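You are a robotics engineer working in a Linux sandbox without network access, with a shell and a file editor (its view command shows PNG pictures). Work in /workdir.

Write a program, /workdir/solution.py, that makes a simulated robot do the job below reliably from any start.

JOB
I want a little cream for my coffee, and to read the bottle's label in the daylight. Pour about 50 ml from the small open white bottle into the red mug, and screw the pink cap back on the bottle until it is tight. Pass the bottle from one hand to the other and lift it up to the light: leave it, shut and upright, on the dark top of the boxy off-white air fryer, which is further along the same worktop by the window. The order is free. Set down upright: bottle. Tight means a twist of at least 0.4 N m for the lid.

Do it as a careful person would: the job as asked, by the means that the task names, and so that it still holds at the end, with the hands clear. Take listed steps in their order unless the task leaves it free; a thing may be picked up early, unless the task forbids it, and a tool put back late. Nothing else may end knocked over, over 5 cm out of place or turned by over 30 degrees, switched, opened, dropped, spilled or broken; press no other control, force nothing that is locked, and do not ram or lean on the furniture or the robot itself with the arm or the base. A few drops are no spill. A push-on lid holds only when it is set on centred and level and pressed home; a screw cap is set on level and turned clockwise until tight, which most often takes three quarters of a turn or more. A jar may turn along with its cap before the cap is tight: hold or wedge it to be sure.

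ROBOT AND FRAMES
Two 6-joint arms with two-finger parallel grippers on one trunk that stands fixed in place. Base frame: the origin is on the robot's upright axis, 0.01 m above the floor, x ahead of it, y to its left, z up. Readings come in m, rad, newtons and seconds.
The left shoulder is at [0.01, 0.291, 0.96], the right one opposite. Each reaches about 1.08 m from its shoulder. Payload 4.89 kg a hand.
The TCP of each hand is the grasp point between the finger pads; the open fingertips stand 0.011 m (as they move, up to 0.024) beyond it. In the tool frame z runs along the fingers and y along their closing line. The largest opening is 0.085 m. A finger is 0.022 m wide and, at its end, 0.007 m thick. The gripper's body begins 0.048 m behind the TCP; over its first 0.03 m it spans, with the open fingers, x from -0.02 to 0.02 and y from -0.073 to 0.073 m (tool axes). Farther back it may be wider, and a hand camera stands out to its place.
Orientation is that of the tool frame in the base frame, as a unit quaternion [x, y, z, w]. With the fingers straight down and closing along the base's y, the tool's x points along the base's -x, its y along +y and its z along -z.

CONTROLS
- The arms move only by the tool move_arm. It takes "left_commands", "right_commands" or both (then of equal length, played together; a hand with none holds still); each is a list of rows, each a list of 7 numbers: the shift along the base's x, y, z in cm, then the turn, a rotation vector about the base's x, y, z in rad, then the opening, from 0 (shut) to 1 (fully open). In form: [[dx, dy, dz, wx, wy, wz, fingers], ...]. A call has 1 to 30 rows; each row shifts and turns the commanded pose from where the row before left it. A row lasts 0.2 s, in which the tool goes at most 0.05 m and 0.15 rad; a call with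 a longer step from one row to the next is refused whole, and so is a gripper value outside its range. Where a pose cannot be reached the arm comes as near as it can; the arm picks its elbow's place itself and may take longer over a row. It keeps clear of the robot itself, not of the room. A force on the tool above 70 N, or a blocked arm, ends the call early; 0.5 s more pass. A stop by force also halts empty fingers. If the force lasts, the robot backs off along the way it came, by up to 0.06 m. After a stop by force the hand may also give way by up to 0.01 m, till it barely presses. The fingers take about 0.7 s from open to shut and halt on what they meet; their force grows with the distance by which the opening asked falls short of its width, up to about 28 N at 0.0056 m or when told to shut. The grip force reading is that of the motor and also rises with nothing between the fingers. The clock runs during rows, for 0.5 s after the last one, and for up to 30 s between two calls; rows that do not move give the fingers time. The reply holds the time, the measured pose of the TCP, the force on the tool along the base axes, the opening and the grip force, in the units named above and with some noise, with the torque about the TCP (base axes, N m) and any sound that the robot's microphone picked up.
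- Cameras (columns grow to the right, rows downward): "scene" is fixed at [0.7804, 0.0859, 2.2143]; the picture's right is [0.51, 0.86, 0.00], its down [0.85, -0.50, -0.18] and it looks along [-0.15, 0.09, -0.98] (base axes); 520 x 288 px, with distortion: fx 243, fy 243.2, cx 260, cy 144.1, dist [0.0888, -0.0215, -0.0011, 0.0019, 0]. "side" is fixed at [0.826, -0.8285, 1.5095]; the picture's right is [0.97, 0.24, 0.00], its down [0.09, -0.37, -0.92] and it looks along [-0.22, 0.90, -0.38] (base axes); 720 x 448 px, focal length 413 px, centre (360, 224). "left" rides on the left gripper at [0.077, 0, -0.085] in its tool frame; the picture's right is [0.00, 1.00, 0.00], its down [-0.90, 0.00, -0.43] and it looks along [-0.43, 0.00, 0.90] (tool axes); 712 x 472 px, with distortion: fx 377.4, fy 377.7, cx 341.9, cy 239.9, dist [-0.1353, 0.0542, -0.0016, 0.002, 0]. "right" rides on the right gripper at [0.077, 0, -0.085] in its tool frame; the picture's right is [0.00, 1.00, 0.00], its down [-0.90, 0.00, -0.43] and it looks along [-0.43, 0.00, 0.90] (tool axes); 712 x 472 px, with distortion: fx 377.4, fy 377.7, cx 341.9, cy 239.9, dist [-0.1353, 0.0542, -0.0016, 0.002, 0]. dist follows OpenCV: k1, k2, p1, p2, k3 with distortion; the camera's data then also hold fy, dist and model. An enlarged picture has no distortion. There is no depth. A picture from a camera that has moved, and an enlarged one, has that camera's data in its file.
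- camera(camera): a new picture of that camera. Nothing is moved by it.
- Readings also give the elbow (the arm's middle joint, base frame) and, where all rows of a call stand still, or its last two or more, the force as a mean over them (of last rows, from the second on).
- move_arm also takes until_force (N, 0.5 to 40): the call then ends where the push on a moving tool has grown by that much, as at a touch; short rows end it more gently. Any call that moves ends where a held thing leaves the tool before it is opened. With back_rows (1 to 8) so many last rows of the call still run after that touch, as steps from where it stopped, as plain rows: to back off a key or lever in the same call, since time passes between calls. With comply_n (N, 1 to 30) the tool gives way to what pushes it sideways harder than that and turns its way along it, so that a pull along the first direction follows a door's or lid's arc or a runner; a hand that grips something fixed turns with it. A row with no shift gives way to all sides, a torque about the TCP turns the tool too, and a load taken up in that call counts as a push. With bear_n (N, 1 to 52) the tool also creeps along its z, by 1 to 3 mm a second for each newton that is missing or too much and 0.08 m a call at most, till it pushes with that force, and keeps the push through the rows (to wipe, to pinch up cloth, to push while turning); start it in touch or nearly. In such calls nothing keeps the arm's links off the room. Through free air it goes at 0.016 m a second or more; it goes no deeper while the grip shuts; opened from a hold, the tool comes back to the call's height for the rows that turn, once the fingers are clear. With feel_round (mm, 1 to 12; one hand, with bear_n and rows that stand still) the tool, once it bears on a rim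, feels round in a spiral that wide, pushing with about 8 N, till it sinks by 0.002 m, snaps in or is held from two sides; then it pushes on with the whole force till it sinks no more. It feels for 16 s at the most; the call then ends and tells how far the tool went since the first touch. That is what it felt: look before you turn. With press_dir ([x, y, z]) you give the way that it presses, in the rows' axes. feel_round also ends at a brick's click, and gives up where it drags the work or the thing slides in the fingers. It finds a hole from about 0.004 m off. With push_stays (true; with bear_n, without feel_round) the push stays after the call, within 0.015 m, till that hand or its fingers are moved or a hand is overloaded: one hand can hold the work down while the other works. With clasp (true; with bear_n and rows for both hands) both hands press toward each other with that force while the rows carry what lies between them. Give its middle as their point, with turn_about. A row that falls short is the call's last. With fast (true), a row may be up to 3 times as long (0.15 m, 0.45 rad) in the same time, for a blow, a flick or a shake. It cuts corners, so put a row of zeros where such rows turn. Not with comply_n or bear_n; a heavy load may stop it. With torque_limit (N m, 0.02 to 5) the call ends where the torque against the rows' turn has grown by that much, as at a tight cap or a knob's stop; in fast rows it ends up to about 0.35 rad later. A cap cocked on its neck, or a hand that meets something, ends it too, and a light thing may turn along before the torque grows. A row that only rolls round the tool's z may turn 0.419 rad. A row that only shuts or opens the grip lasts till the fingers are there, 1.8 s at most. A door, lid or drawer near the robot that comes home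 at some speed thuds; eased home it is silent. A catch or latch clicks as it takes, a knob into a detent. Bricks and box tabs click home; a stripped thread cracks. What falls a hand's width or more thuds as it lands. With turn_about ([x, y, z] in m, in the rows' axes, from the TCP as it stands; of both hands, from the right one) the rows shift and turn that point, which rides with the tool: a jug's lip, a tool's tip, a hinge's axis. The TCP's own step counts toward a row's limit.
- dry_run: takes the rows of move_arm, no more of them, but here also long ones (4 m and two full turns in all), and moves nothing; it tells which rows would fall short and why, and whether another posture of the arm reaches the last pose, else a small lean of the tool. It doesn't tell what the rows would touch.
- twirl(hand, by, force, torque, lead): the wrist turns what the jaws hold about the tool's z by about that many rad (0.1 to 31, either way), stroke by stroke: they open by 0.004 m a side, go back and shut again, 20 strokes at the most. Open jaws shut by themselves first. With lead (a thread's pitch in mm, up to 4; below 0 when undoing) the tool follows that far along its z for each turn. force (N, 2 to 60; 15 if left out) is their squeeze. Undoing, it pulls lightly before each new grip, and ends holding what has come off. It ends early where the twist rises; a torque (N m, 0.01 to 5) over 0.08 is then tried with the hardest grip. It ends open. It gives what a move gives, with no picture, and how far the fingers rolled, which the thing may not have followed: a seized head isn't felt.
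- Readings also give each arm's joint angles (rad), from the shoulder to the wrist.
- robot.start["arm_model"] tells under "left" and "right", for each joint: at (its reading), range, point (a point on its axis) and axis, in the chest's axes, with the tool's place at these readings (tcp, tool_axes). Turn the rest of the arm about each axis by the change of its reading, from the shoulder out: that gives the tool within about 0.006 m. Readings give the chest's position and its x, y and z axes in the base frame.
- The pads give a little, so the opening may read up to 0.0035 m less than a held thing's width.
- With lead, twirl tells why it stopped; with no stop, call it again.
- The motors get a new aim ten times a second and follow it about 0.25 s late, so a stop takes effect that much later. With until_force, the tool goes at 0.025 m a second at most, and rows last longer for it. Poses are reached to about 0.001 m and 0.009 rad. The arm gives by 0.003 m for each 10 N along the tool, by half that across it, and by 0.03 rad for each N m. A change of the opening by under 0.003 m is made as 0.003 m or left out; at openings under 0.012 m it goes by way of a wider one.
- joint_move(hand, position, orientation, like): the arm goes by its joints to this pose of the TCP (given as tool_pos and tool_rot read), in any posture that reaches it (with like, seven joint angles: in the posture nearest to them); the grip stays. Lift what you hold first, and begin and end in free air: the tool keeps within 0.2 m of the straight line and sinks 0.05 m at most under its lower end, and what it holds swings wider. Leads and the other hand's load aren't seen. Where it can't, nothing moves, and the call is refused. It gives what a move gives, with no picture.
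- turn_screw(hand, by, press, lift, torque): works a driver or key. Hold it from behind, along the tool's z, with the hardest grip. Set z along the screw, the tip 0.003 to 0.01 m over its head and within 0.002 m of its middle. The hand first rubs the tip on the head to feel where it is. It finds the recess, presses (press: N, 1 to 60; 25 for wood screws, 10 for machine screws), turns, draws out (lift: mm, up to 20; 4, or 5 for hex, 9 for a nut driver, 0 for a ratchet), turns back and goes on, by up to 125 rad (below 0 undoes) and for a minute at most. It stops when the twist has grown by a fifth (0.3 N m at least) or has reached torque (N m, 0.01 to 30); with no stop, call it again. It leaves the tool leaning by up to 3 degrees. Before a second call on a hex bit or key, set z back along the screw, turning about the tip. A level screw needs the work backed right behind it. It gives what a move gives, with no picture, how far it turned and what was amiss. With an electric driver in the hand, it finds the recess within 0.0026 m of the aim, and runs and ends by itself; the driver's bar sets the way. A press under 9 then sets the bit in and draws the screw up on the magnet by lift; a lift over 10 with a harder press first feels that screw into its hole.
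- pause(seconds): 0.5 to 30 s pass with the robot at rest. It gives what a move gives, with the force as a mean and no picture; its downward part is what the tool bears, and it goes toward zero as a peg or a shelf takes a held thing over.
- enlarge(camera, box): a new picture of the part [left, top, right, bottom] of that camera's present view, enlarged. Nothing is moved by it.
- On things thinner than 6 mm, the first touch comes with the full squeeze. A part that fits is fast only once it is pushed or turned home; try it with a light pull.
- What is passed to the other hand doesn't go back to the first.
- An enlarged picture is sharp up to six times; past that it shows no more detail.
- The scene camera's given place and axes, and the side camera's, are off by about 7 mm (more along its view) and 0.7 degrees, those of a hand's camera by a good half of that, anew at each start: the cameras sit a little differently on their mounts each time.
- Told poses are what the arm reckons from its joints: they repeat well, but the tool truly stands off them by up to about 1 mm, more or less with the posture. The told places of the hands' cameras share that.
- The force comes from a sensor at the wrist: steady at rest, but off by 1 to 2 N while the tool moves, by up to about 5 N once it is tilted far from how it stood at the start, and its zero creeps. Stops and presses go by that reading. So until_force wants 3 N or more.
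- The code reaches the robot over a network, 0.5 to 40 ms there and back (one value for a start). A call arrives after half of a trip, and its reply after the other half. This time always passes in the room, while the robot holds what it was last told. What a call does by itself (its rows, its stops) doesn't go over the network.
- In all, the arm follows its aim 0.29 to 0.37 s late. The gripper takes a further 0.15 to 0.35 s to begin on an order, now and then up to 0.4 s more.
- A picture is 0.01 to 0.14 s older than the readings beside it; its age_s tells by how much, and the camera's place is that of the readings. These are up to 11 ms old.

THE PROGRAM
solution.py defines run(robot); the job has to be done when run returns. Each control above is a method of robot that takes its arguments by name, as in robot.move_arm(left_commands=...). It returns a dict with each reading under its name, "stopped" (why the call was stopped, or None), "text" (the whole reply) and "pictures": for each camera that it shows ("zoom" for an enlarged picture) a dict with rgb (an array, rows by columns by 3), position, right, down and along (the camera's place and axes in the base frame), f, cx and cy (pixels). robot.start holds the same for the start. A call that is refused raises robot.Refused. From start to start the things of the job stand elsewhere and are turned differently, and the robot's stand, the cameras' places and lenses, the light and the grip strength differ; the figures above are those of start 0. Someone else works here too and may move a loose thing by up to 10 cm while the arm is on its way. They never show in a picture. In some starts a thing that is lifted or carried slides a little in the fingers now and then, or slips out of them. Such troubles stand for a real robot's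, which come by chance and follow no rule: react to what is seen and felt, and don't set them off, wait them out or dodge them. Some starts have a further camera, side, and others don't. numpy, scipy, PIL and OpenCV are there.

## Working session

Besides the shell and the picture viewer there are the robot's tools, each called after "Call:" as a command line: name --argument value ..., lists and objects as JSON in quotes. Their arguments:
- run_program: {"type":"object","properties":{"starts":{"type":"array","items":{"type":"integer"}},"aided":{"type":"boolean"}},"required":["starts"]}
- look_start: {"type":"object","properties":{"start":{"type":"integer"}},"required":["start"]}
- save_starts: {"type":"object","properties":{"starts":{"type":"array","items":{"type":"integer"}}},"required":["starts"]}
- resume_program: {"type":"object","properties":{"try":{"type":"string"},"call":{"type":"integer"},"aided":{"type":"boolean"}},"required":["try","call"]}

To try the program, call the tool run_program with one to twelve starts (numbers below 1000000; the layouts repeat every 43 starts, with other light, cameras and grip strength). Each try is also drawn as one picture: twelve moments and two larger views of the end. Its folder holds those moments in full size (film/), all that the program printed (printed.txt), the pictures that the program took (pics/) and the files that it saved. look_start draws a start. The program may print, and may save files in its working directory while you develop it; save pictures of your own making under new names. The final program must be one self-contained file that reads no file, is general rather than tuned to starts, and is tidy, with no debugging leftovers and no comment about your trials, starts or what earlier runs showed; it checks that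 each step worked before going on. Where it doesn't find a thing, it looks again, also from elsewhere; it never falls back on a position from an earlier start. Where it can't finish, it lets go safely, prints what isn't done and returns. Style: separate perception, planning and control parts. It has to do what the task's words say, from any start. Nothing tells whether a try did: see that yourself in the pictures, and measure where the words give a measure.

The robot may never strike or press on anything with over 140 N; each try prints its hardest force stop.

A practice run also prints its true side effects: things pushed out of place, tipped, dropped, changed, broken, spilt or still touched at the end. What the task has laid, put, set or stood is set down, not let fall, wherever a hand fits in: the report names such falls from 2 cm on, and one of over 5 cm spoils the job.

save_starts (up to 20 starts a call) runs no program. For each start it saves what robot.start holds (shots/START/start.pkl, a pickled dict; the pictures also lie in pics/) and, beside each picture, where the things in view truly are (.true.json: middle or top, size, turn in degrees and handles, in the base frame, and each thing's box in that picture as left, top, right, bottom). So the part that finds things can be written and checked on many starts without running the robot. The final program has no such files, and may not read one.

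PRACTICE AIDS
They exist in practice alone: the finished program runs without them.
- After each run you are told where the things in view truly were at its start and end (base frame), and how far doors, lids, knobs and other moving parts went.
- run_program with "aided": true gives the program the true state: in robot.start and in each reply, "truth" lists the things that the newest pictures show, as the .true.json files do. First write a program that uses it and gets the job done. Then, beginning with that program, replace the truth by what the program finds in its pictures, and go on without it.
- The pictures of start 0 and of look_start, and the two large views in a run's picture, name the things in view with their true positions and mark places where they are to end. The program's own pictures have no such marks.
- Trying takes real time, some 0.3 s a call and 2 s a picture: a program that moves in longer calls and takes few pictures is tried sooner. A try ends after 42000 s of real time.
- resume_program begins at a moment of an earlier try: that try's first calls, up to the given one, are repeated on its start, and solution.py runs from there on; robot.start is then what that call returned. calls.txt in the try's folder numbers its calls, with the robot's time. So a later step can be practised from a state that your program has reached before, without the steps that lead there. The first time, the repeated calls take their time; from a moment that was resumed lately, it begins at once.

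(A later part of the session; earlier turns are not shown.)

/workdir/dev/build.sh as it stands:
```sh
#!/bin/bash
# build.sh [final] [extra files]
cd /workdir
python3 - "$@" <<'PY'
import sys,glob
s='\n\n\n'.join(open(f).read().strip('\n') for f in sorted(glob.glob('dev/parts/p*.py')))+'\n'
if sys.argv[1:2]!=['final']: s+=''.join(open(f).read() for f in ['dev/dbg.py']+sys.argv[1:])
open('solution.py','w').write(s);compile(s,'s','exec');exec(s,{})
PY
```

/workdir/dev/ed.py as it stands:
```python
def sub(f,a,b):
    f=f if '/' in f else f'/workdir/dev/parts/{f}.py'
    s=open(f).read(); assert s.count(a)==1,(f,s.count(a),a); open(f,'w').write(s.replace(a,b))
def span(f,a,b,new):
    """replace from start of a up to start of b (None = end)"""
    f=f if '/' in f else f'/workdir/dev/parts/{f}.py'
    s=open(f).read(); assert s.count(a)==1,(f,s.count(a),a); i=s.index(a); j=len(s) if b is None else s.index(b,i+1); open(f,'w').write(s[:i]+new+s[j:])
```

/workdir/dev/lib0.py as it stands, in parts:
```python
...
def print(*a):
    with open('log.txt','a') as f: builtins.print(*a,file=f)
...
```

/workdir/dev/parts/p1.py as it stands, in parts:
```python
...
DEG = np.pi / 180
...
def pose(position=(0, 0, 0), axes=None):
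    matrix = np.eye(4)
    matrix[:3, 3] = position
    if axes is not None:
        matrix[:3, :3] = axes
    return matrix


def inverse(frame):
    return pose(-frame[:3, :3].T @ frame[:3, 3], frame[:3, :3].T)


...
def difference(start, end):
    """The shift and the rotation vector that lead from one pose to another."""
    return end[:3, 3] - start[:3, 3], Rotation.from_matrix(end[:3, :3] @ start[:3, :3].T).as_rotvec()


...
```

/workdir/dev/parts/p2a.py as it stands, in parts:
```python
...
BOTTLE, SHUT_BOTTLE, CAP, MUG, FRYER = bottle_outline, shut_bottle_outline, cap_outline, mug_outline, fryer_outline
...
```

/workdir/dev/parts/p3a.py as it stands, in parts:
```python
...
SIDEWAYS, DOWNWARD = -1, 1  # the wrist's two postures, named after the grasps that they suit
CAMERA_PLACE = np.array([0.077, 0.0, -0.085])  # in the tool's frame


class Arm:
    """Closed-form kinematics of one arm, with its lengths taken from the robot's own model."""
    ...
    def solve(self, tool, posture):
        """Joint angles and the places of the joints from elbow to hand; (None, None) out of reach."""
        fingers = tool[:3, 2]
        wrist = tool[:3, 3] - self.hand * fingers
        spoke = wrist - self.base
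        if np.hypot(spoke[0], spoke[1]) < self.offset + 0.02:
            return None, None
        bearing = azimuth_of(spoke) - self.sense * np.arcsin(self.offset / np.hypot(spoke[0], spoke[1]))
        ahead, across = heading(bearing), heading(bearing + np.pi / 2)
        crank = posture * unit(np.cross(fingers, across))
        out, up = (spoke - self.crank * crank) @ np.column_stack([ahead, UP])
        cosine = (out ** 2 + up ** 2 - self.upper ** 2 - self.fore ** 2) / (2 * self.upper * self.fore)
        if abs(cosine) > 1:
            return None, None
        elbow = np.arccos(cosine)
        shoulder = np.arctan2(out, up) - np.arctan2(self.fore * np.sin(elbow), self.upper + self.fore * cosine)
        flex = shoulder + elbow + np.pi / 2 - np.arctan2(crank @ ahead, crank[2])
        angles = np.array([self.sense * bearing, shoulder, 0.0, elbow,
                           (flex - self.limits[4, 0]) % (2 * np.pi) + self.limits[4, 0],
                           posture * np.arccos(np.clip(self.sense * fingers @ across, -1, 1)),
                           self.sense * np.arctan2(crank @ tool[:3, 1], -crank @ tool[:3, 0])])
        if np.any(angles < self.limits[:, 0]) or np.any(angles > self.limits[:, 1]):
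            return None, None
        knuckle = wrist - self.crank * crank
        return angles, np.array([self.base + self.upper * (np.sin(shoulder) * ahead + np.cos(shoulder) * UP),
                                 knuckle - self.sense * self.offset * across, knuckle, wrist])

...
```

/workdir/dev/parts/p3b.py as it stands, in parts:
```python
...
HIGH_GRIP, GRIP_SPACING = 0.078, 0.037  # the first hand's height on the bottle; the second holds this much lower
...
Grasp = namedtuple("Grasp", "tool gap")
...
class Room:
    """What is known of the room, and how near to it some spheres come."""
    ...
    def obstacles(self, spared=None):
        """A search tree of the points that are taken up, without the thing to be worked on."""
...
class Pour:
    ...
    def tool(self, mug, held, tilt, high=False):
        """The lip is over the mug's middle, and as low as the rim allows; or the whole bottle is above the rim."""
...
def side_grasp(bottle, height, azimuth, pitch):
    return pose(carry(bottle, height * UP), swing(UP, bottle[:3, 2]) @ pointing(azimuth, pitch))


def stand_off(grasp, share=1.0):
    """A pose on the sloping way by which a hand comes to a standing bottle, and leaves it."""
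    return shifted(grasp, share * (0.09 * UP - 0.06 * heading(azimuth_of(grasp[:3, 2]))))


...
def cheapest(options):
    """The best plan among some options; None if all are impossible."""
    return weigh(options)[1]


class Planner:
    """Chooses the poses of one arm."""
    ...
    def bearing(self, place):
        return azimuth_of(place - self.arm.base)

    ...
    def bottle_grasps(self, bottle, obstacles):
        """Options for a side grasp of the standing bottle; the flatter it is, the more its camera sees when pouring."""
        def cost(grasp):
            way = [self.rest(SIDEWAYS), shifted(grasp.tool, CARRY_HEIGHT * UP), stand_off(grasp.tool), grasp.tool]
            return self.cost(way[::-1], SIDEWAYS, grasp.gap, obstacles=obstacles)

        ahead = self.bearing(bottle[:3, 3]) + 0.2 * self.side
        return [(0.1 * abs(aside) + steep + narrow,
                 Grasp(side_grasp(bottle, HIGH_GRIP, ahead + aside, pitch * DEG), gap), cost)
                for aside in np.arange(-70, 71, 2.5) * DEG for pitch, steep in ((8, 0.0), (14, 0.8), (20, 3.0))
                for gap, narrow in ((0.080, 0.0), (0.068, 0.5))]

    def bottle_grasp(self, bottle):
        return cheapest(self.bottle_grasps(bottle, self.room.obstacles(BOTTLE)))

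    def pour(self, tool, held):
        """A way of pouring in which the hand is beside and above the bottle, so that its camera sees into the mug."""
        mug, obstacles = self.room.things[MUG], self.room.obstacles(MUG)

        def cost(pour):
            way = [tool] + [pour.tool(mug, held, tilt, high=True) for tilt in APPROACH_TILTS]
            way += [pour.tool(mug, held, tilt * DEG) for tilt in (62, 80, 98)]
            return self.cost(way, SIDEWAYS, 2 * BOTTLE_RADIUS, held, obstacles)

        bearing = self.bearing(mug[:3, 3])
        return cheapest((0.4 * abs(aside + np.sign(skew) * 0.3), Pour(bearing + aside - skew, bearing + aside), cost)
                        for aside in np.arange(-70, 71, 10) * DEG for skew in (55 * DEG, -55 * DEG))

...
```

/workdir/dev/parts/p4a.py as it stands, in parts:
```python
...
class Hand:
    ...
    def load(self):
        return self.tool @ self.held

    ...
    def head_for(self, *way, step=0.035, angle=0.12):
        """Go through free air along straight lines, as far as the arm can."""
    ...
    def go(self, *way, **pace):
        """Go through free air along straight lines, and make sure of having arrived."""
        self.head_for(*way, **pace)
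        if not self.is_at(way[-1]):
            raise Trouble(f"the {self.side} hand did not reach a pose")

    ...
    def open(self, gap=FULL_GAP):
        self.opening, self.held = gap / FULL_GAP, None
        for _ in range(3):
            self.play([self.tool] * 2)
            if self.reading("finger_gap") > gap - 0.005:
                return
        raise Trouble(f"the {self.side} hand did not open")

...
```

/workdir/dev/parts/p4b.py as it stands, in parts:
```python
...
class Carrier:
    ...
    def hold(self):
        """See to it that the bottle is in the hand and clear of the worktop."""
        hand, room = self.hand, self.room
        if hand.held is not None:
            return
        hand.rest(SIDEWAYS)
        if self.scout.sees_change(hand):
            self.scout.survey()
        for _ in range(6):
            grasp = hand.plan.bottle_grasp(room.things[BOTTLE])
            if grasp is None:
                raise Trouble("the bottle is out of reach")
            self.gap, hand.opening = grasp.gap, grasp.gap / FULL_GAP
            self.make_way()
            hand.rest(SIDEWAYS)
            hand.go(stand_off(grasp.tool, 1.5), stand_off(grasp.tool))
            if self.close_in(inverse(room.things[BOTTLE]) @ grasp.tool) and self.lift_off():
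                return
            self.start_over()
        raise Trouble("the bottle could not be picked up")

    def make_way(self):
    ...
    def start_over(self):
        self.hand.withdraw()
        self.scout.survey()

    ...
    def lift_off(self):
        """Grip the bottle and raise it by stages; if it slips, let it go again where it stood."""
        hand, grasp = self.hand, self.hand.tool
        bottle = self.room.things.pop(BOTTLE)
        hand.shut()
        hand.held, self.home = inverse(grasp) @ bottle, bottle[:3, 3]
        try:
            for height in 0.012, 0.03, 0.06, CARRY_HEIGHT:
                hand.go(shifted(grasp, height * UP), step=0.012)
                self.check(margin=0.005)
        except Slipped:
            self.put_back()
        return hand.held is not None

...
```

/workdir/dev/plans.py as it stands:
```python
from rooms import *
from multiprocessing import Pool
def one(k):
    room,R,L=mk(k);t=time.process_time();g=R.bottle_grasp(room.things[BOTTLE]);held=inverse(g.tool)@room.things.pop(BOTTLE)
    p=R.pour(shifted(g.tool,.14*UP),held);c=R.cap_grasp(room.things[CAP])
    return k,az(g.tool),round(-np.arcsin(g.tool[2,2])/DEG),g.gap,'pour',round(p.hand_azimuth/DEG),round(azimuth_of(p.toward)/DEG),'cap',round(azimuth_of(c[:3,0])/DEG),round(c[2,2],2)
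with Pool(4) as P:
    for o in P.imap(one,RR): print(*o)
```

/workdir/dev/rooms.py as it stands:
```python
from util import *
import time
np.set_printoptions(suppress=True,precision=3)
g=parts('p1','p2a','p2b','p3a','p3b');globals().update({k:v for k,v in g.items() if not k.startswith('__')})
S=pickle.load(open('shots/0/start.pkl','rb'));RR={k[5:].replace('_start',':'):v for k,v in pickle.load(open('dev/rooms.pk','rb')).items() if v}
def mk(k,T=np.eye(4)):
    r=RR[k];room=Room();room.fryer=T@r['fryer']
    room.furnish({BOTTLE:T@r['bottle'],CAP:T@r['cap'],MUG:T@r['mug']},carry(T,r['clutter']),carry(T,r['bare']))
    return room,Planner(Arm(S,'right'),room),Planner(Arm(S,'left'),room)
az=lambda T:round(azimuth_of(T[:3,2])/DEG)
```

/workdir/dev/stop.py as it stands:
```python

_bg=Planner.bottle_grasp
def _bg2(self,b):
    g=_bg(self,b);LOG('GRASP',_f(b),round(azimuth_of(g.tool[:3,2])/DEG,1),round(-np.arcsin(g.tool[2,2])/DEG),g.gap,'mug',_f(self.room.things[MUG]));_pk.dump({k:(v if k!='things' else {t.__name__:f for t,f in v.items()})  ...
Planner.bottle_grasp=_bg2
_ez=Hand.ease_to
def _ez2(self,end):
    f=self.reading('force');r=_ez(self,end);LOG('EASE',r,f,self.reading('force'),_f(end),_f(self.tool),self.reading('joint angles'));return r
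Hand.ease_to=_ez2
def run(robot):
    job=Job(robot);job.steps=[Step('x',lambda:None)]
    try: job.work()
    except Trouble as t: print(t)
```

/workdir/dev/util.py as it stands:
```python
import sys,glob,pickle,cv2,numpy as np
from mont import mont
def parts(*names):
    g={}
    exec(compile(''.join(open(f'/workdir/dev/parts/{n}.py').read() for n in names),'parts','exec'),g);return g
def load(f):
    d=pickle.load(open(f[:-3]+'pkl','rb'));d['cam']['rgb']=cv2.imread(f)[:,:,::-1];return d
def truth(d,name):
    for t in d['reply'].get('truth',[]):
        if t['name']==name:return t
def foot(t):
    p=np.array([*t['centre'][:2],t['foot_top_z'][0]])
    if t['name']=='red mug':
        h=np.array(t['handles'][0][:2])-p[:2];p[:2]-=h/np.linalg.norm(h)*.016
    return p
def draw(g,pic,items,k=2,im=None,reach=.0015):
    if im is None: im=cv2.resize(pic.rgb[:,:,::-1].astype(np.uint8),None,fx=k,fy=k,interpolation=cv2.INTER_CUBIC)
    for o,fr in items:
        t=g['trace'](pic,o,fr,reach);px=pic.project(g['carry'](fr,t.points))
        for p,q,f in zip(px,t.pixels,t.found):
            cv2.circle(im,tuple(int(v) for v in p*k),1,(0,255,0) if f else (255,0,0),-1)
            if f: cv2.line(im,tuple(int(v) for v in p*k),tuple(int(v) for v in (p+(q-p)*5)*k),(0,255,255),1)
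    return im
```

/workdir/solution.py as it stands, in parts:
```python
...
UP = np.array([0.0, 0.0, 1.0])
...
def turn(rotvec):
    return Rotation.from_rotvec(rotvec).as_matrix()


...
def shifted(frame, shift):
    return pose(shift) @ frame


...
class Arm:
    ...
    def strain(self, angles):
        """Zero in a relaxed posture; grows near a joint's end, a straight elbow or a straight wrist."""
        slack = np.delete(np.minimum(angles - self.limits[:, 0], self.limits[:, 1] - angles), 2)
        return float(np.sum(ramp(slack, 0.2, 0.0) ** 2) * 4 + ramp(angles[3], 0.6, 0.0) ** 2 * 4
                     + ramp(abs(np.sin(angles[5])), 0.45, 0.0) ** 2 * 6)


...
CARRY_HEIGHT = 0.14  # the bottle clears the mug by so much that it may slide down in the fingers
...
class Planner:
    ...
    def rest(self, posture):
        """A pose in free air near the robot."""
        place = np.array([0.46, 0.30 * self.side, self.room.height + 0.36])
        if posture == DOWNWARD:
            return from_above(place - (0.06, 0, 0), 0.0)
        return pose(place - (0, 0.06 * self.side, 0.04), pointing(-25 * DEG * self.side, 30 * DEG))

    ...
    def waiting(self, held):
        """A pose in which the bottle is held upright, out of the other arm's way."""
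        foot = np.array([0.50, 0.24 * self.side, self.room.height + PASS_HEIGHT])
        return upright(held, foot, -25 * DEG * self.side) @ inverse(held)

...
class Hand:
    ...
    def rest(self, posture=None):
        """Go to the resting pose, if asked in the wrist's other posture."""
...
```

```bash
cd /workdir; diff -r dev/bak/parts_033 dev/parts; tail -4 solution.py; ls runs | tail -6
```

```text
diff -r dev/bak/parts_033/p3b.py dev/parts/p3b.py
187c187
<                 tight += 10 * np.sum(ramp(gaps, 0.025, -0.025) ** 3)
---
>                 tight += 10 * np.sum(ramp(gaps, 0.025, -0.025) ** 3) + 3 * ramp(gaps.min(), 0.004, 0.0)
207c207
<                 for aside in np.arange(-70, 71, 5) * DEG for pitch, steep in ((8, 0.0), (14, 0.8), (20, 3.0))
---
>                 for aside in np.arange(-70, 71, 2.5) * DEG for pitch, steep in ((8, 0.0), (14, 0.8), (20, 3.0))
def run(robot):
    job=Job(robot);job.steps=[Step('x',lambda:None)]
    try: job.work()
    except Trouble as t: print(t)
035_start820041
036_start794616
037_start494046
037_start51361
037_start574628
037_start794616
```

```bash
cd /workdir && export OMP_NUM_THREADS=1; cat > /tmp/e.py <<'E'
import sys;sys.path.insert(0,'dev')
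from ed import *
sub('p3a','''CAMERA_PLACE = np.array([0.077, 0.0, -0.085])  # in the tool's frame
''','''CAMERA_PLACE = np.array([0.077, 0.0, -0.085])  # in the tool's frame
WRIST_FOLD = 2.85  # folded back any further, the hand comes too near its own arm
''')
sub('p3a','''        if np.any(angles < self.limits[:, 0]) or np.any(angles > self.limits[:, 1]):''','''        if np.any(angles < self.limits[:, 0]) or np.any(angles > self.limits[:, 1]) or abs(angles[5]) > WRIST_FOLD:''')
span('p3b','''        ahead = self.bearing(bottle[:3, 3]) + 0.2 * self.side''','''    def pour(self, tool, held):''','''        ahead = self.bearing(bottle[:3, 3]) + 0.2 * self.side
        return [(0.1 * abs(aside) + steep + cramped,
                 Grasp(side_grasp(bottle, HIGH_GRIP, ahead + aside, pitch * DEG) @ pose((0, offset, 0)), gap), cost)
                for aside in np.arange(-70, 71, 5) * DEG for pitch, steep in ((8, 0.0), (14, 0.8), (20, 3.0))
                for gap, offset, cramped in ((0.080, 0, 0), (0.068, 0, 0.5), (0.068, 0.002, 1), (0.068, -0.002, 1))]

    def bottle_grasp(self, bottle, failed):
        """The best side grasp; each failure counts against the direction that it was tried from."""
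        def failures(grasp):
            return sum(np.linalg.norm(difference(grasp.tool, other.tool)[1]) < 2 * DEG for other in failed)

        return cheapest((penalty + failures(grasp), grasp, cost)
                        for penalty, grasp, cost in self.bottle_grasps(bottle, self.room.obstacles(BOTTLE)))

''')
sub('p4b','''        hand, room = self.hand, self.room
        if hand.held is not None:''','''        hand, room, failed = self.hand, self.room, []
        if hand.held is not None:''')
sub('p4b','hand.plan.bottle_grasp(room.things[BOTTLE])','hand.plan.bottle_grasp(room.things[BOTTLE], failed)')
sub('p4b','hand.go(stand_off(grasp.tool, 1.5), stand_off(grasp.tool))','hand.head_for(stand_off(grasp.tool, 1.5), stand_off(grasp.tool))')
sub('p4b','''                return
            self.start_over()
''','''                return
            failed.append(grasp)
            self.start_over()
''')
sub('p4b','''        hand.held, self.home = inverse(grasp) @ bottle, bottle[:3, 3]
''','''        hand.held, self.home = inverse(grasp) @ bottle, bottle[:3, 3]
        hand.held[1, 3] = 0.0  # the fingers have centred it
''')
sub('dev/plans.py',"R.bottle_grasp(room.things[BOTTLE])","R.bottle_grasp(room.things[BOTTLE],[])")
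sub('dev/plans.py',"g.gap,'pour'","g.gap if abs(held[1,3])<1e-4 else (g.gap,round(held[1,3],4)),'pour'")
sub('dev/chain.py',"R.bottle_grasp(room.things[BOTTLE])","R.bottle_grasp(room.things[BOTTLE],[])")
sub('dev/stop.py',"def _bg2(self,b):\n    g=_bg(self,b)","def _bg2(self,b,fl):\n    g=_bg(self,b,fl)")
E
python3 /tmp/e.py; python3 dev/plans.py > /tmp/p1.txt; diff /tmp/p0.txt /tmp/p1.txt; awk 'length>120' dev/parts/p*.py
cat > dev/t_tmp.py <<'E'
from rooms import *
for f in sorted(glob.glob('runs/037_*/room*.pk')):
    d=pickle.load(open(f,'rb'));room=Room();th=d.pop('things');vars(room).update(d);room.things={t:th[t.__name__] for t in room.things};R=Planner(Arm(S,'right'),room);fl=[];o=[]
    for i in range(6):
        g=R.bottle_grasp(room.things[BOTTLE],fl);fl.append(g);o.append((az(g.tool),round(-np.arcsin(g.tool[2,2])/DEG),round(1000*(inverse(g.tool)@room.things[BOTTLE])[1,3])))
    print(f,o,R.arm.solve(stand_off(fl[0].tool),SIDEWAYS)[0][5].round(3))
E
python3 dev/t_tmp.py; python3 dev/chain.py -45 031 | cut -c1-175; dev/build.sh dev/stop.py
```

```text
42c42
< 031:340536 -55 14 0.068 pour -10 -65 cap -159 -1.0
---
> 031:340536 -55 14 (0.068, np.float64(0.002)) pour -10 -65 cap -159 -1.0
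runs/037_start494046/room16.pk [(-55, 14, 2), (-55, 14, 2), (-55, 20, 2), (-55, 14, 2), (-50, 14, 2), (-50, 8, 2)] -2.837
runs/037_start51361/room16.pk [(-55, 14, 2), (-55, 14, 2), (-55, 20, 2), (-55, 14, 2), (-55, 20, 2), (-50, 14, 2)] -2.837
runs/037_start574628/room16.pk [(-55, 14, 2), (-55, 14, 2), (-55, 20, 2), (-55, 14, 2), (-55, 20, 2), (-50, 14, 2)] -2.837
runs/037_start794616/room16.pk [(-55, 14, 2), (-55, 14, 2), (-55, 20, 2), (-55, 14, 2), (-55, 20, 2), (-50, 14, 2)] -2.837
031:12944 aside 1 0.0 home True t 1 [-0.2   -0.158] bring 0.0 0.0 -9 grasp 0.0 -38 8 0.08 elbow 0.95 wait 1 0.0 home True cap True fryer 0.6 [-0.035  0.   ]
031:135074 aside 13 0.2 home True t 1 [-0.189 -0.156] bring 0.0 0.0 -29 grasp 0.2 -44 8 0.08 elbow 0.84 wait 1 0.1 home True cap True fryer 0.1 [-0.005  0.   ]
031:176141 aside 11 0.0 home True t 1 [-0.196 -0.156] bring 0.0 0.0 -22 grasp 0.0 -30 8 0.08 elbow 0.91 wait 1 0.0 home True cap True fryer 0.2 [-0.005  0.   ]
031:215143 aside 12 0.3 home True t 1 [-0.192 -0.173] bring 0.0 0.0 -29 grasp 0.0 -50 8 0.08 elbow 0.92 wait 1 0.0 home True cap True fryer 0.2 [-0.005  0.   ]
031:24813 aside 1 0.0 home True t 1 [-0.111 -0.226] bring 0.0 0.0 -12 grasp 0.0 -43 8 0.08 elbow 1.0 wait 1 0.0 home True cap True fryer 0.8 [-0.005  0.   ]
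031:262789 aside 9 0.0 home True t 3 [-0.135 -0.181] bring 0.6 0.7 -18 grasp 1.9 -42 8 0.068 elbow 0.75 wait 6 0.9 home False cap True fryer 0.1 [-0.005 -0.   ]
031:340536 FAIL AttributeError("'NoneType' object has no attribute 'tool'")
031:34877 aside 12 0.0 home True t 2 [-0.149 -0.2  ] bring 0.1 0.1 -51 grasp 0.9 -58 8 0.08 elbow 0.71 wait 1 0.8 home True cap True fryer 0.2 [-0.005  0.   ]
031:479 aside 11 0.0 home True t 3 [-0.202 -0.159] bring 0.0 0.0 -9 grasp 1.6 -55 8 0.08 elbow 0.67 wait 1 1.6 home True cap True fryer 0.0 [-0.005  0.   ]
031:51736 aside 1 0.0 home True t 1 [-0.193 -0.152] bring 0.0 0.0 -17 grasp 0.0 -27 8 0.08 elbow 1.03 wait 1 0.0 home True cap True fryer 0.5 [-0.005  0.   ]
031:76419 aside 12 0.9 home True t 2 [-0.193 -0.174] bring 0.0 0.0 -25 grasp 0.6 -62 8 0.08 elbow 0.73 wait 1 0.6 home True cap True fryer 0.0 [-0.005 -0.   ]
031:95555 aside 11 0.0 home True t 2 [-0.145 -0.205] bring 0.0 0.1 -23 grasp 0.6 -60 8 0.08 elbow 0.72 wait 1 0.6 home True cap True fryer 0.1 [-0.005  0.   ]
```

```bash
cd /workdir; grep -c WRIST_FOLD solution.py; tail -3 solution.py; cat > dev/t_tmp.py <<'E'
from rooms import *
room,R,L=mk('031:340536',pose(axes=turn(-45*DEG*UP)));b=room.things[BOTTLE];ob=room.obstacles(BOTTLE);print(b[:3,3],R.bearing(b[:3,3])/DEG)
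for a in range(-135,10,10):
    t=side_grasp(b,HIGH_GRIP,a*DEG,8*DEG);way=[t,stand_off(t),shifted(t,CARRY_HEIGHT*UP),R.rest(SIDEWAYS)]
    print(a,[float(round(R.cost([u,v],SIDEWAYS,.068,obstacles=ob),1)) for u,v in zip(way,way[1:])],R.arm.solve(t,SIDEWAYS)[0])
g=R.bottle_grasp(b,[]);print(g and az(g.tool))
if g: held=inverse(g.tool)@room.things.pop(BOTTLE);print('pour',R.pour(shifted(g.tool,.14*UP),held),R.pour(R.waiting(held),held))
E
python3 dev/t_tmp.py
```

```text
2
    job=Job(robot);job.steps=[Step('x',lambda:None)]
    try: job.work()
    except Trouble as t: print(t)
[ 0.324 -0.723  0.91 ] -48.90283847012817
-135 [inf, inf, inf] None
-125 [inf, inf, inf] None
-115 [inf, inf, inf] None
-105 [inf, inf, 0.1] [-0.628  0.13   0.     2.189  0.375 -2.751  0.348]
-95 [7.4, 0.0, 0.0] [-0.697 -0.01   0.     2.328  0.507 -2.518  0.197]
-85 [13.2, 0.0, inf] [-0.819 -0.148  0.     2.445  0.55  -2.228  0.109]
-75 [16.9, 0.0, inf] [-1.015 -0.294  0.     2.544  0.534 -1.862  0.042]
-65 [inf, inf, inf] [-1.3   -0.442  0.     2.62   0.465 -1.407 -0.023]
-55 [inf, inf, inf] [-1.644 -0.545  0.     2.662  0.367 -0.895 -0.113]
-45 [inf, inf, inf] [-1.915 -0.493  0.     2.653  0.272 -0.462 -0.286]
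-35 [inf, inf, inf] [-2.03  -0.205  0.     2.577  0.051 -0.206 -0.739]
-25 [inf, inf, inf] [-2.047  0.305  0.     2.509 -0.604 -0.145 -1.851]
-15 [inf, 2.5, inf] [-2.021  0.515  0.     2.49  -1.063 -0.234 -2.51 ]
-5 [inf, 0.4, inf] None
5 [inf, 0.8, inf] None
-105
pour None None
```

Call:
run_program --starts '[794616,494046,574628,51361]' --aided true

```text
start 794616: the program ran to its end; ended at 51 s after 32 calls; force stops 0; side effects: cream bottle is still touched; picture: runs/038_start794616/film.png
truly, at the start (base frame, m): cream bottle middle [0.74, -0.282, 0.973], turned 80.0 degrees; red mug middle [0.628, -0.327, 0.94], turned -32.0 degrees; air fryer middle [0.857, 0.223, 1.044], turned -97.0 degrees; air fryer timer dial middle [0.703, 0.183, 1.13], turned to 0.0 degrees (shut 0.0, open 270.0)
truly, at the end (base frame, m): cream bottle middle [0.741, -0.281, 1.114], turned 81.0 degrees; red mug middle [0.628, -0.327, 0.94], turned -32.0 degrees; air fryer middle [0.857, 0.223, 1.044], turned -97.0 degrees; lid middle [0.693, -0.17, 0.902], turned -7.0 degrees; can crusher ram middle [0.979, -0.386, 1.102], slid to 0.0 (shut 0.0, open 0.1); measuring jug middle [0.89, -0.05, 0.959], turned -167.0 degrees; sugar bowl middle [0.669, -0.036, 0.919], turned -7.0 degrees; sugar spoon middle [0.764, -0.037, 0.898], turned -7.0 degrees; air fryer temperature dial middle [0.717, 0.298, 1.13], turned to 0.0 degrees (shut 0.0, open 270.0); air fryer timer dial middle [0.703, 0.183, 1.13], turned to 0.0 degrees (shut 0.0, open 270.0); empty can middle [1.024, -0.135, 0.951], turned -67.0 degrees; empty can middle [1.09, -0.219, 0.951], turned -37.0 degrees; can crusher lever middle [1.038, -0.439, 1.31], turned to 0.0 degrees (shut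 0.0, open 125.0)
truly, parts that move: air fryer timer dial turns from 0 (shut) to 270 (open) degrees: 0 at the start, 0 to 0 on the way, 0 at the end; air fryer temperature dial turns from 0 (shut) to 270 (open) degrees: 0 at the start, 0 to 0 on the way, 0 at the end; can crusher ram slides from 0 (shut) to 100 (open) mm: 0 at the start, 0 to 0 on the way, 0 at the end; can crusher lever turns from 0 (shut) to 125 (open) degrees: 0 at the start, 0 to 0 on the way, 0 at the end; breakfast cupboard right door turns from 0 (shut) to 95 (open) degrees: 0 at the start, 0 to 0 on the way, 0 at the end

start 494046: the program ran to its end; ended at 48 s after 32 calls; force stops 0; side effects: cream bottle is still touched; picture: runs/038_start494046/film.png
truly, at the start (base frame, m): cream bottle middle [0.74, -0.282, 0.987], turned 80.0 degrees; red mug middle [0.628, -0.327, 0.954], turned -32.0 degrees; air fryer middle [0.857, 0.223, 1.058], turned -97.0 degrees; air fryer timer dial middle [0.703, 0.183, 1.144], turned to 0.0 degrees (shut 0.0, open 270.0)
truly, at the end (base frame, m): cream bottle middle [0.741, -0.28, 1.127], turned 81.0 degrees; red mug middle [0.628, -0.327, 0.954], turned -32.0 degrees; air fryer middle [0.857, 0.223, 1.058], turned -97.0 degrees; lid middle [0.693, -0.17, 0.916], turned -7.0 degrees; can crusher ram middle [0.979, -0.386, 1.117], slid to 0.0 (shut 0.0, open 0.1); sugar bowl middle [0.669, -0.036, 0.933], turned -7.0 degrees; measuring jug middle [0.89, -0.05, 0.973], turned -167.0 degrees; sugar spoon middle [0.764, -0.037, 0.912], turned -7.0 degrees; air fryer temperature dial middle [0.717, 0.298, 1.144], turned to 0.0 degrees (shut 0.0, open 270.0); air fryer timer dial middle [0.703, 0.183, 1.144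], turned to 0.0 degrees (shut 0.0, open 270.0); empty can middle [1.024, -0.135, 0.966], turned -67.0 degrees; empty can middle [1.09, -0.219, 0.966], turned -37.0 degrees; can crusher lever middle [1.038, -0.439, 1.325], turned to 0.0 degrees (shut 0.0, open 125.0)
truly, parts that move: air fryer timer dial turns from 0 (shut) to 270 (open) degrees: 0 at the start, 0 to 0 on the way, 0 at the end; air fryer temperature dial turns from 0 (shut) to 270 (open) degrees: 0 at the start, 0 to 0 on the way, 0 at the end; can crusher ram slides from 0 (shut) to 100 (open) mm: 0 at the start, 0 to 0 on the way, 0 at the end; can crusher lever turns from 0 (shut) to 125 (open) degrees: 0 at the start, 0 to 0 on the way, 0 at the end; breakfast cupboard right door turns from 0 (shut) to 95 (open) degrees: 0 at the start, 0 to 0 on the way, 0 at the end

start 574628: the program ran to its end; ended at 50 s after 32 calls; force stops 0; side effects: cream bottle is still touched; picture: runs/038_start574628/film.png
truly, at the start (base frame, m): cream bottle middle [0.74, -0.281, 0.987], turned 80.0 degrees; red mug middle [0.628, -0.326, 0.954], turned -32.0 degrees; air fryer middle [0.856, 0.223, 1.058], turned -97.0 degrees; air fryer timer dial middle [0.703, 0.183, 1.144], turned to 0.0 degrees (shut 0.0, open 270.0)
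truly, at the end (base frame, m): cream bottle middle [0.74, -0.28, 1.126], turned 81.0 degrees; red mug middle [0.628, -0.326, 0.954], turned -32.0 degrees; air fryer middle [0.856, 0.223, 1.058], turned -97.0 degrees; lid middle [0.693, -0.17, 0.916], turned -7.0 degrees; can crusher ram middle [0.979, -0.386, 1.116], slid to 0.0 (shut 0.0, open 0.1); sugar bowl middle [0.669, -0.036, 0.933], turned -7.0 degrees; measuring jug middle [0.89, -0.05, 0.973], turned -167.0 degrees; sugar spoon middle [0.764, -0.037, 0.912], turned -7.0 degrees; air fryer temperature dial middle [0.717, 0.299, 1.144], turned to 0.0 degrees (shut 0.0, open 270.0); air fryer timer dial middle [0.703, 0.183, 1.144], turned to 0.0 degrees (shut 0.0, open 270.0); empty can middle [1.025, -0.135, 0.965], turned -67.0 degrees; empty can middle [1.09, -0.218, 0.965], turned -37.0 degrees; can crusher lever middle [1.039, -0.438, 1.324], turned to 0.0 degrees (shut 0.0, open 125.0)
truly, parts that move: air fryer timer dial turns from 0 (shut) to 270 (open) degrees: 0 at the start, 0 to 0 on the way, 0 at the end; air fryer temperature dial turns from 0 (shut) to 270 (open) degrees: 0 at the start, 0 to 0 on the way, 0 at the end; can crusher ram slides from 0 (shut) to 100 (open) mm: 0 at the start, 0 to 0 on the way, 0 at the end; can crusher lever turns from 0 (shut) to 125 (open) degrees: 0 at the start, 0 to 0 on the way, 0 at the end; breakfast cupboard right door turns from 0 (shut) to 95 (open) degrees: 0 at the start, 0 to 0 on the way, 0 at the end

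start 51361: the program ran to its end; ended at 115 s after 69 calls; force stops 0; side effects: cream bottle is still touched; picture: runs/038_start51361/film.png
truly, at the start (base frame, m): cream bottle middle [0.74, -0.281, 0.98], turned 80.0 degrees; red mug middle [0.628, -0.326, 0.947], turned -32.0 degrees; air fryer middle [0.856, 0.223, 1.051], turned -97.0 degrees; air fryer timer dial middle [0.703, 0.183, 1.137], turned to 0.0 degrees (shut 0.0, open 270.0)
truly, at the end (base frame, m): cream bottle middle [0.74, -0.281, 1.12], turned 81.0 degrees; red mug middle [0.627, -0.327, 0.947], turned -32.0 degrees; air fryer middle [0.856, 0.223, 1.051], turned -97.0 degrees; lid middle [0.693, -0.17, 0.909], turned -7.0 degrees; can crusher ram middle [0.979, -0.386, 1.109], slid to 0.0 (shut 0.0, open 0.1); sugar bowl middle [0.669, -0.036, 0.926], turned -7.0 degrees; measuring jug middle [0.89, -0.05, 0.966], turned -167.0 degrees; sugar spoon middle [0.764, -0.037, 0.905], turned -7.0 degrees; air fryer temperature dial middle [0.717, 0.299, 1.137], turned to 0.0 degrees (shut 0.0, open 270.0); air fryer timer dial middle [0.703, 0.183, 1.137], turned to 0.0 degrees (shut 0.0, open 270.0); empty can middle [1.025, -0.135, 0.958], turned -67.0 degrees; empty can middle [1.09, -0.218, 0.958], turned -37.0 degrees; can crusher lever middle [1.039, -0.438, 1.317], turned to 0.0 degrees (shut 0.0, open 125.0)
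truly, parts that move: air fryer timer dial turns from 0 (shut) to 270 (open) degrees: 0 at the start, 0 to 0 on the way, 0 at the end; air fryer temperature dial turns from 0 (shut) to 270 (open) degrees: 0 at the start, 0 to 0 on the way, 0 at the end; can crusher ram slides from 0 (shut) to 100 (open) mm: 0 at the start, 0 to 0 on the way, 0 at the end; can crusher lever turns from 0 (shut) to 125 (open) degrees: 0 at the start, 0 to 0 on the way, 0 at the end; breakfast cupboard right door turns from 0 (shut) to 95 (open) degrees: 0 at the start, 0 to 0 on the way, 0 at the end
```

```bash
cd /workdir && n=$(ls runs | tail -1 | cut -c1-3); for r in runs/${n}_*; do echo == $r; grep -E "GRASP|EASE|STOP|TEXT|!!|touch|T red|close_in ->|find_held|T cream" $r/log.txt | cut -c1-200; done
```

```text
== runs/038_start494046
[3|3.1]    T cream bottle [0.74, -0.282, 0.987] 0
[3|3.1]    T red mug [0.628, -0.327, 0.954] 0
[16|28.6] GRASP [739.3, -281.9, 907.9] z[0.0, 0.0, 1.0] -55.0 14 0.068 mug [635.6, -313.7, 907.9] z[0.0, 0.0, 1.0]
[20|37.4] EASE True [0.  1.3 0.9] [0.3 1.3 1.5] [720.0, -251.3, 1040.0] z[0.557, -0.794, -0.242] [719.6, -251.8, 1039.9] z[0.56, -0.793, -0.242] [ 0.389  0.829  0.     0.951 -0.635 -2.81   0.822]
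[22|40.7] EASE True [0.3 1.3 1.5] [0.5 1.4 0.8] [740.3, -280.5, 986.0] z[0.557, -0.794, -0.242] [740.8, -280.0, 987.0] z[0.56, -0.793, -0.242] [ 0.335  0.848  0.     1.037 -0.426 -2.772  0.709]
[23|40.7] close_in -> True
[26|43.8]    T cream bottle [0.742, -0.281, 0.998] 0
[26|43.8] find_held bottle -> q=0.91 [-76.2, 0.9, 19.8] z[0.969, -0.004, -0.246]
[28|44.8]    T cream bottle [0.742, -0.28, 1.017] 1
[28|44.8] find_held bottle -> q=0.91 [-76.4, 0.7, 20.0] z[0.969, -0.005, -0.247]
[30|46.1]    T cream bottle [0.742, -0.282, 1.047] 0
[30|46.1] find_held bottle -> q=0.92 [-76.3, 0.7, 19.9] z[0.969, -0.006, -0.246]
[32|48.2]    T cream bottle [0.741, -0.28, 1.127] 0
[32|48.2] find_held bottle -> q=0.93 [-76.5, 1.0, 20.1] z[0.969, -0.006, -0.246]
== runs/038_start51361
[3|3.2]    T cream bottle [0.74, -0.281, 0.98] 0
[3|3.2]    T red mug [0.628, -0.326, 0.947] 0
[16|28.7] GRASP [738.8, -281.2, 903.5] z[0.0, 0.0, 1.0] -54.9 14 0.068 mug [634.9, -313.0, 903.5] z[0.0, 0.0, 1.0]
[20|37.5] EASE True [-2.8  2.8 -2.8] [-3.6  2.5 -2.5] [721.0, -251.0, 1032.9] z[0.558, -0.794, -0.242] [721.0, -250.5, 1032.7] z[0.561, -0.792, -0.242] [ 0.391  0.838  0.     0.956 -0.62  -2.812  0.81
[22|40.8] EASE True [-3.6  2.5 -2.5] [-3.2  2.7 -2.4] [741.1, -280.1, 978.9] z[0.558, -0.794, -0.242] [740.9, -281.1, 979.7] z[0.559, -0.793, -0.244] [ 0.333  0.853  0.     1.049 -0.403 -2.772  0.7  ]
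[23|40.8] close_in -> True
[26|43.8]    T cream bottle [0.741, -0.282, 0.99] 1
[26|43.8] find_held bottle -> q=0.97 [-77.0, 0.3, 19.4] z[0.97, -0.0, -0.244]
[28|44.9]    T cream bottle [0.741, -0.28, 1.01] 0
[28|44.9] find_held bottle -> q=0.96 [-77.0, 0.0, 19.6] z[0.97, -0.0, -0.245]
[30|46.1]    T cream bottle [0.741, -0.281, 1.04] 0
[30|46.1] find_held bottle -> q=0.96 [-77.2, 0.3, 19.0] z[0.971, 0.003, -0.24]
[32|48.1]    T cream bottle [0.74, -0.28, 1.115] 3
[32|48.1] find_held bottle -> q=0.95 [-80.8, 0.2, 22.2] z[0.96, 0.001, -0.281]
[34|49.9] find_held bottle -> q=0.95 [-80.7, 0.3, 22.8] z[0.959, -0.0, -0.284]
[36|58.3]    touch stopped in row 26 
[37|59.6]    touch stopped in row 4 (
[45|75.1]    T cream bottle [0.74, -0.282, 0.98] 0
[45|75.1]    T red mug [0.627, -0.327, 0.947] 0
[51|85.0] GRASP [739.3, -281.8, 903.0] z[0.0, 0.0, 1.0] -55.0 14 0.068 mug [634.5, -313.1, 903.0] z[0.0, 0.0, 1.0]
[57|103.7] EASE True [-2.7  2.9 -2.5] [-3.6  3.3 -2.7] [721.3, -251.4, 1033.1] z[0.557, -0.794, -0.242] [721.1, -250.4, 1033.2] z[0.556, -0.793, -0.25] [ 0.391  0.845  0.     0.942 -0.648 -2.81   0.83
[59|107.2] EASE True [-3.6  3.3 -2.7] [-3.2  2.9 -2.6] [741.3, -280.5, 979.1] z[0.557, -0.794, -0.242] [740.5, -281.8, 978.0] z[0.562, -0.791, -0.241] [ 0.333  0.846  0.     1.061 -0.384 -2.77   0.686
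[60|107.2] close_in -> True
[63|110.2]    T cream bottle [0.74, -0.282, 0.993] 0
[63|110.2] find_held bottle -> q=0.96 [-74.8, 0.5, 18.9] z[0.97, -0.001, -0.243]
[65|111.3]    T cream bottle [0.741, -0.282, 1.009] 0
[65|111.3] find_held bottle -> q=0.95 [-74.7, 0.7, 18.9] z[0.97, -0.001, -0.243]
[67|112.5]    T cream bottle [0.74, -0.282, 1.04] 0
[67|112.5] find_held bottle -> q=0.97 [-75.1, -0.1, 18.3] z[0.971, 0.002, -0.24]
[69|114.6]    T cream bottle [0.74, -0.281, 1.12] 0
[69|114.6] find_held bottle -> q=0.96 [-74.9, 0.4, 18.6] z[0.97, -0.0, -0.241]
== runs/038_start574628
[3|3.8]    T cream bottle [0.74, -0.281, 0.987] 0
[3|3.8]    T red mug [0.628, -0.326, 0.954] 0
[16|30.1] GRASP [740.0, -282.1, 907.8] z[0.0, 0.0, 1.0] -55.0 14 0.068 mug [636.1, -313.8, 907.8] z[0.0, 0.0, 1.0]
[20|39.0] EASE True [ 0.2 -0.3  0.6] [-0.5 -0.5  1.3] [720.3, -251.5, 1040.3] z[0.557, -0.795, -0.242] [720.3, -252.1, 1039.6] z[0.558, -0.793, -0.244] [ 0.389  0.833  0.     0.946 -0.641 -2.81   0.82
[22|42.4] EASE True [-0.5 -0.5  1.3] [-0.4  0.   1.2] [740.3, -280.6, 986.3] z[0.557, -0.795, -0.242] [740.0, -280.8, 985.9] z[0.557, -0.795, -0.242] [ 0.335  0.848  0.     1.038 -0.428 -2.773  0.71 ]
[23|42.4] close_in -> True
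[26|45.5]    T cream bottle [0.741, -0.281, 0.999] 0
[26|45.5] find_held bottle -> q=0.95 [-74.6, 1.3, 19.6] z[0.968, -0.008, -0.249]
[28|46.7]    T cream bottle [0.741, -0.281, 1.017] 1
[28|46.7] find_held bottle -> q=0.94 [-75.3, 1.5, 19.8] z[0.969, -0.008, -0.249]
[30|48.0]    T cream bottle [0.741, -0.281, 1.046] 0
[30|48.0] find_held bottle -> q=0.95 [-75.5, 1.2, 19.9] z[0.969, -0.008, -0.248]
[32|50.2]    T cream bottle [0.74, -0.28, 1.126] 0
[32|50.2] find_held bottle -> q=0.97 [-75.5, 1.0, 19.4] z[0.969, -0.007, -0.246]
== runs/038_start794616
[3|3.7]    T cream bottle [0.74, -0.282, 0.973] 0
[3|3.7]    T red mug [0.628, -0.327, 0.94] 0
[16|29.9] GRASP [739.1, -281.5, 896.7] z[0.0, 0.0, 1.0] -54.9 14 0.068 mug [635.4, -313.3, 896.7] z[0.0, 0.0, 1.0]
[20|39.1] EASE True [1.9 2.6 1.1] [1.6 1.8 1.1] [721.1, -251.3, 1026.7] z[0.558, -0.794, -0.242] [721.2, -251.7, 1025.9] z[0.561, -0.791, -0.245] [ 0.387  0.84   0.     0.967 -0.607 -2.806  0.815]
[22|42.5] EASE True [1.6 1.8 1.1] [2.  2.1 1.5] [741.1, -280.3, 972.7] z[0.558, -0.794, -0.242] [741.1, -280.4, 973.0] z[0.554, -0.797, -0.241] [ 0.335  0.867  0.     1.042 -0.41  -2.779  0.709]
[23|42.5] close_in -> True
[26|45.6]    T cream bottle [0.741, -0.281, 0.984] 0
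[26|45.6] find_held bottle -> q=0.96 [-76.2, 0.3, 19.9] z[0.97, -0.001, -0.244]
[28|46.8]    T cream bottle [0.741, -0.281, 1.003] 0
[28|46.8] find_held bottle -> q=0.96 [-76.4, 0.2, 20.3] z[0.97, -0.0, -0.244]
[30|48.1]    T cream bottle [0.742, -0.281, 1.032] 0
[30|48.1] find_held bottle -> q=0.98 [-76.4, 0.6, 20.1] z[0.97, -0.001, -0.245]
[32|50.6]    T cream bottle [0.741, -0.281, 1.114] 0
[32|50.6] find_held bottle -> q=0.95 [-76.8, 0.3, 20.0] z[0.97, -0.0, -0.245]
```

```bash
cd /workdir && export OMP_NUM_THREADS=1; cat > /tmp/e.py <<'E'
import sys;sys.path.insert(0,'dev')
from ed import *
sub('p3a',' or abs(angles[5]) > WRIST_FOLD:',':')
sub('p3a','the hand comes too near its own arm','the hand may meet its own arm')
sub('p3a','''0.45, 0.0) ** 2 * 6)''','''0.45, 0.0) ** 2 * 6 + (abs(angles[5]) > WRIST_FOLD) * 10)''')
sub('p3a',"a straight elbow or a straight wrist.","a straight elbow, a straight or folded wrist.")
E
python3 /tmp/e.py; python3 dev/plans.py > /tmp/p1.txt; diff /tmp/p0.txt /tmp/p1.txt; python3 dev/chain.py -45 031 | cut -c1-110; dev/build.sh final; awk 'length>120' solution.py; cp -r dev/parts dev/bak/parts_039; cp solution.py dev/bak/solution_039.py; tail -3 solution.py; python3 -c "
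import random;random.seed(39)
s=[random.randrange(500,23000)*43+l for l in (19,19,8,6)]+[random.randrange(20000,1000000) for _ in range(8)];print(s,[x%43 for x in s])"
```

```text
42c42
< 031:340536 -55 14 0.068 pour -10 -65 cap -159 -1.0
---
> 031:340536 -55 14 (0.068, np.float64(0.002)) pour -10 -65 cap -159 -1.0
031:12944 aside 1 0.0 home True t 1 [-0.2   -0.158] bring 0.0 0.0 -9 grasp 0.0 -38 8 0.08 elbow 0.95 wait 1 0.
031:135074 aside 13 0.2 home True t 1 [-0.189 -0.156] bring 0.0 0.0 -29 grasp 0.2 -44 8 0.08 elbow 0.84 wait 1
031:176141 aside 11 0.0 home True t 1 [-0.196 -0.156] bring 0.0 0.0 -22 grasp 0.0 -30 8 0.08 elbow 0.91 wait 1
031:215143 aside 12 0.3 home True t 1 [-0.192 -0.173] bring 0.0 0.0 -29 grasp 0.0 -50 8 0.08 elbow 0.92 wait 1
031:24813 aside 1 0.0 home True t 1 [-0.111 -0.226] bring 0.0 0.0 -12 grasp 0.0 -43 8 0.08 elbow 1.0 wait 1 0.
031:262789 aside 9 0.0 home True t 3 [-0.135 -0.181] bring 0.6 0.7 -18 grasp 1.9 -42 8 0.068 elbow 0.75 wait 6
031:340536 aside 11 17.3 home True t 1 [-0.2   -0.168] bring 0.0 0.0 -27 grasp 0.0 -50 8 0.08 elbow 1.0 wait 1
031:34877 aside 12 0.0 home True t 2 [-0.149 -0.2  ] bring 0.1 0.1 -51 grasp 0.9 -58 8 0.08 elbow 0.71 wait 1 
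031:479 aside 11 0.0 home True t 3 [-0.202 -0.159] bring 0.0 0.0 -9 grasp 1.6 -55 8 0.08 elbow 0.67 wait 1 1.6
031:51736 aside 1 0.0 home True t 1 [-0.193 -0.152] bring 0.0 0.0 -17 grasp 0.0 -27 8 0.08 elbow 1.03 wait 1 0
031:76419 aside 12 0.9 home True t 2 [-0.193 -0.174] bring 0.0 0.0 -25 grasp 0.6 -62 8 0.08 elbow 0.73 wait 1 
031:95555 aside 11 0.0 home True t 2 [-0.145 -0.205] bring 0.0 0.1 -23 grasp 0.6 -60 8 0.08 elbow 0.72 wait 1 
    except Trouble as trouble:
        print(f"Stopped because {trouble}. Not done: {', '.join(step.name for step in job.steps)}.")
        job.let_go_safely()
[317187, 387363, 564512, 58013, 224535, 251253, 434817, 784230, 610013, 25584, 697181, 857732] [19, 19, 8, 6, 32, 4, 1, 39, 15, 42, 22, 11]
```

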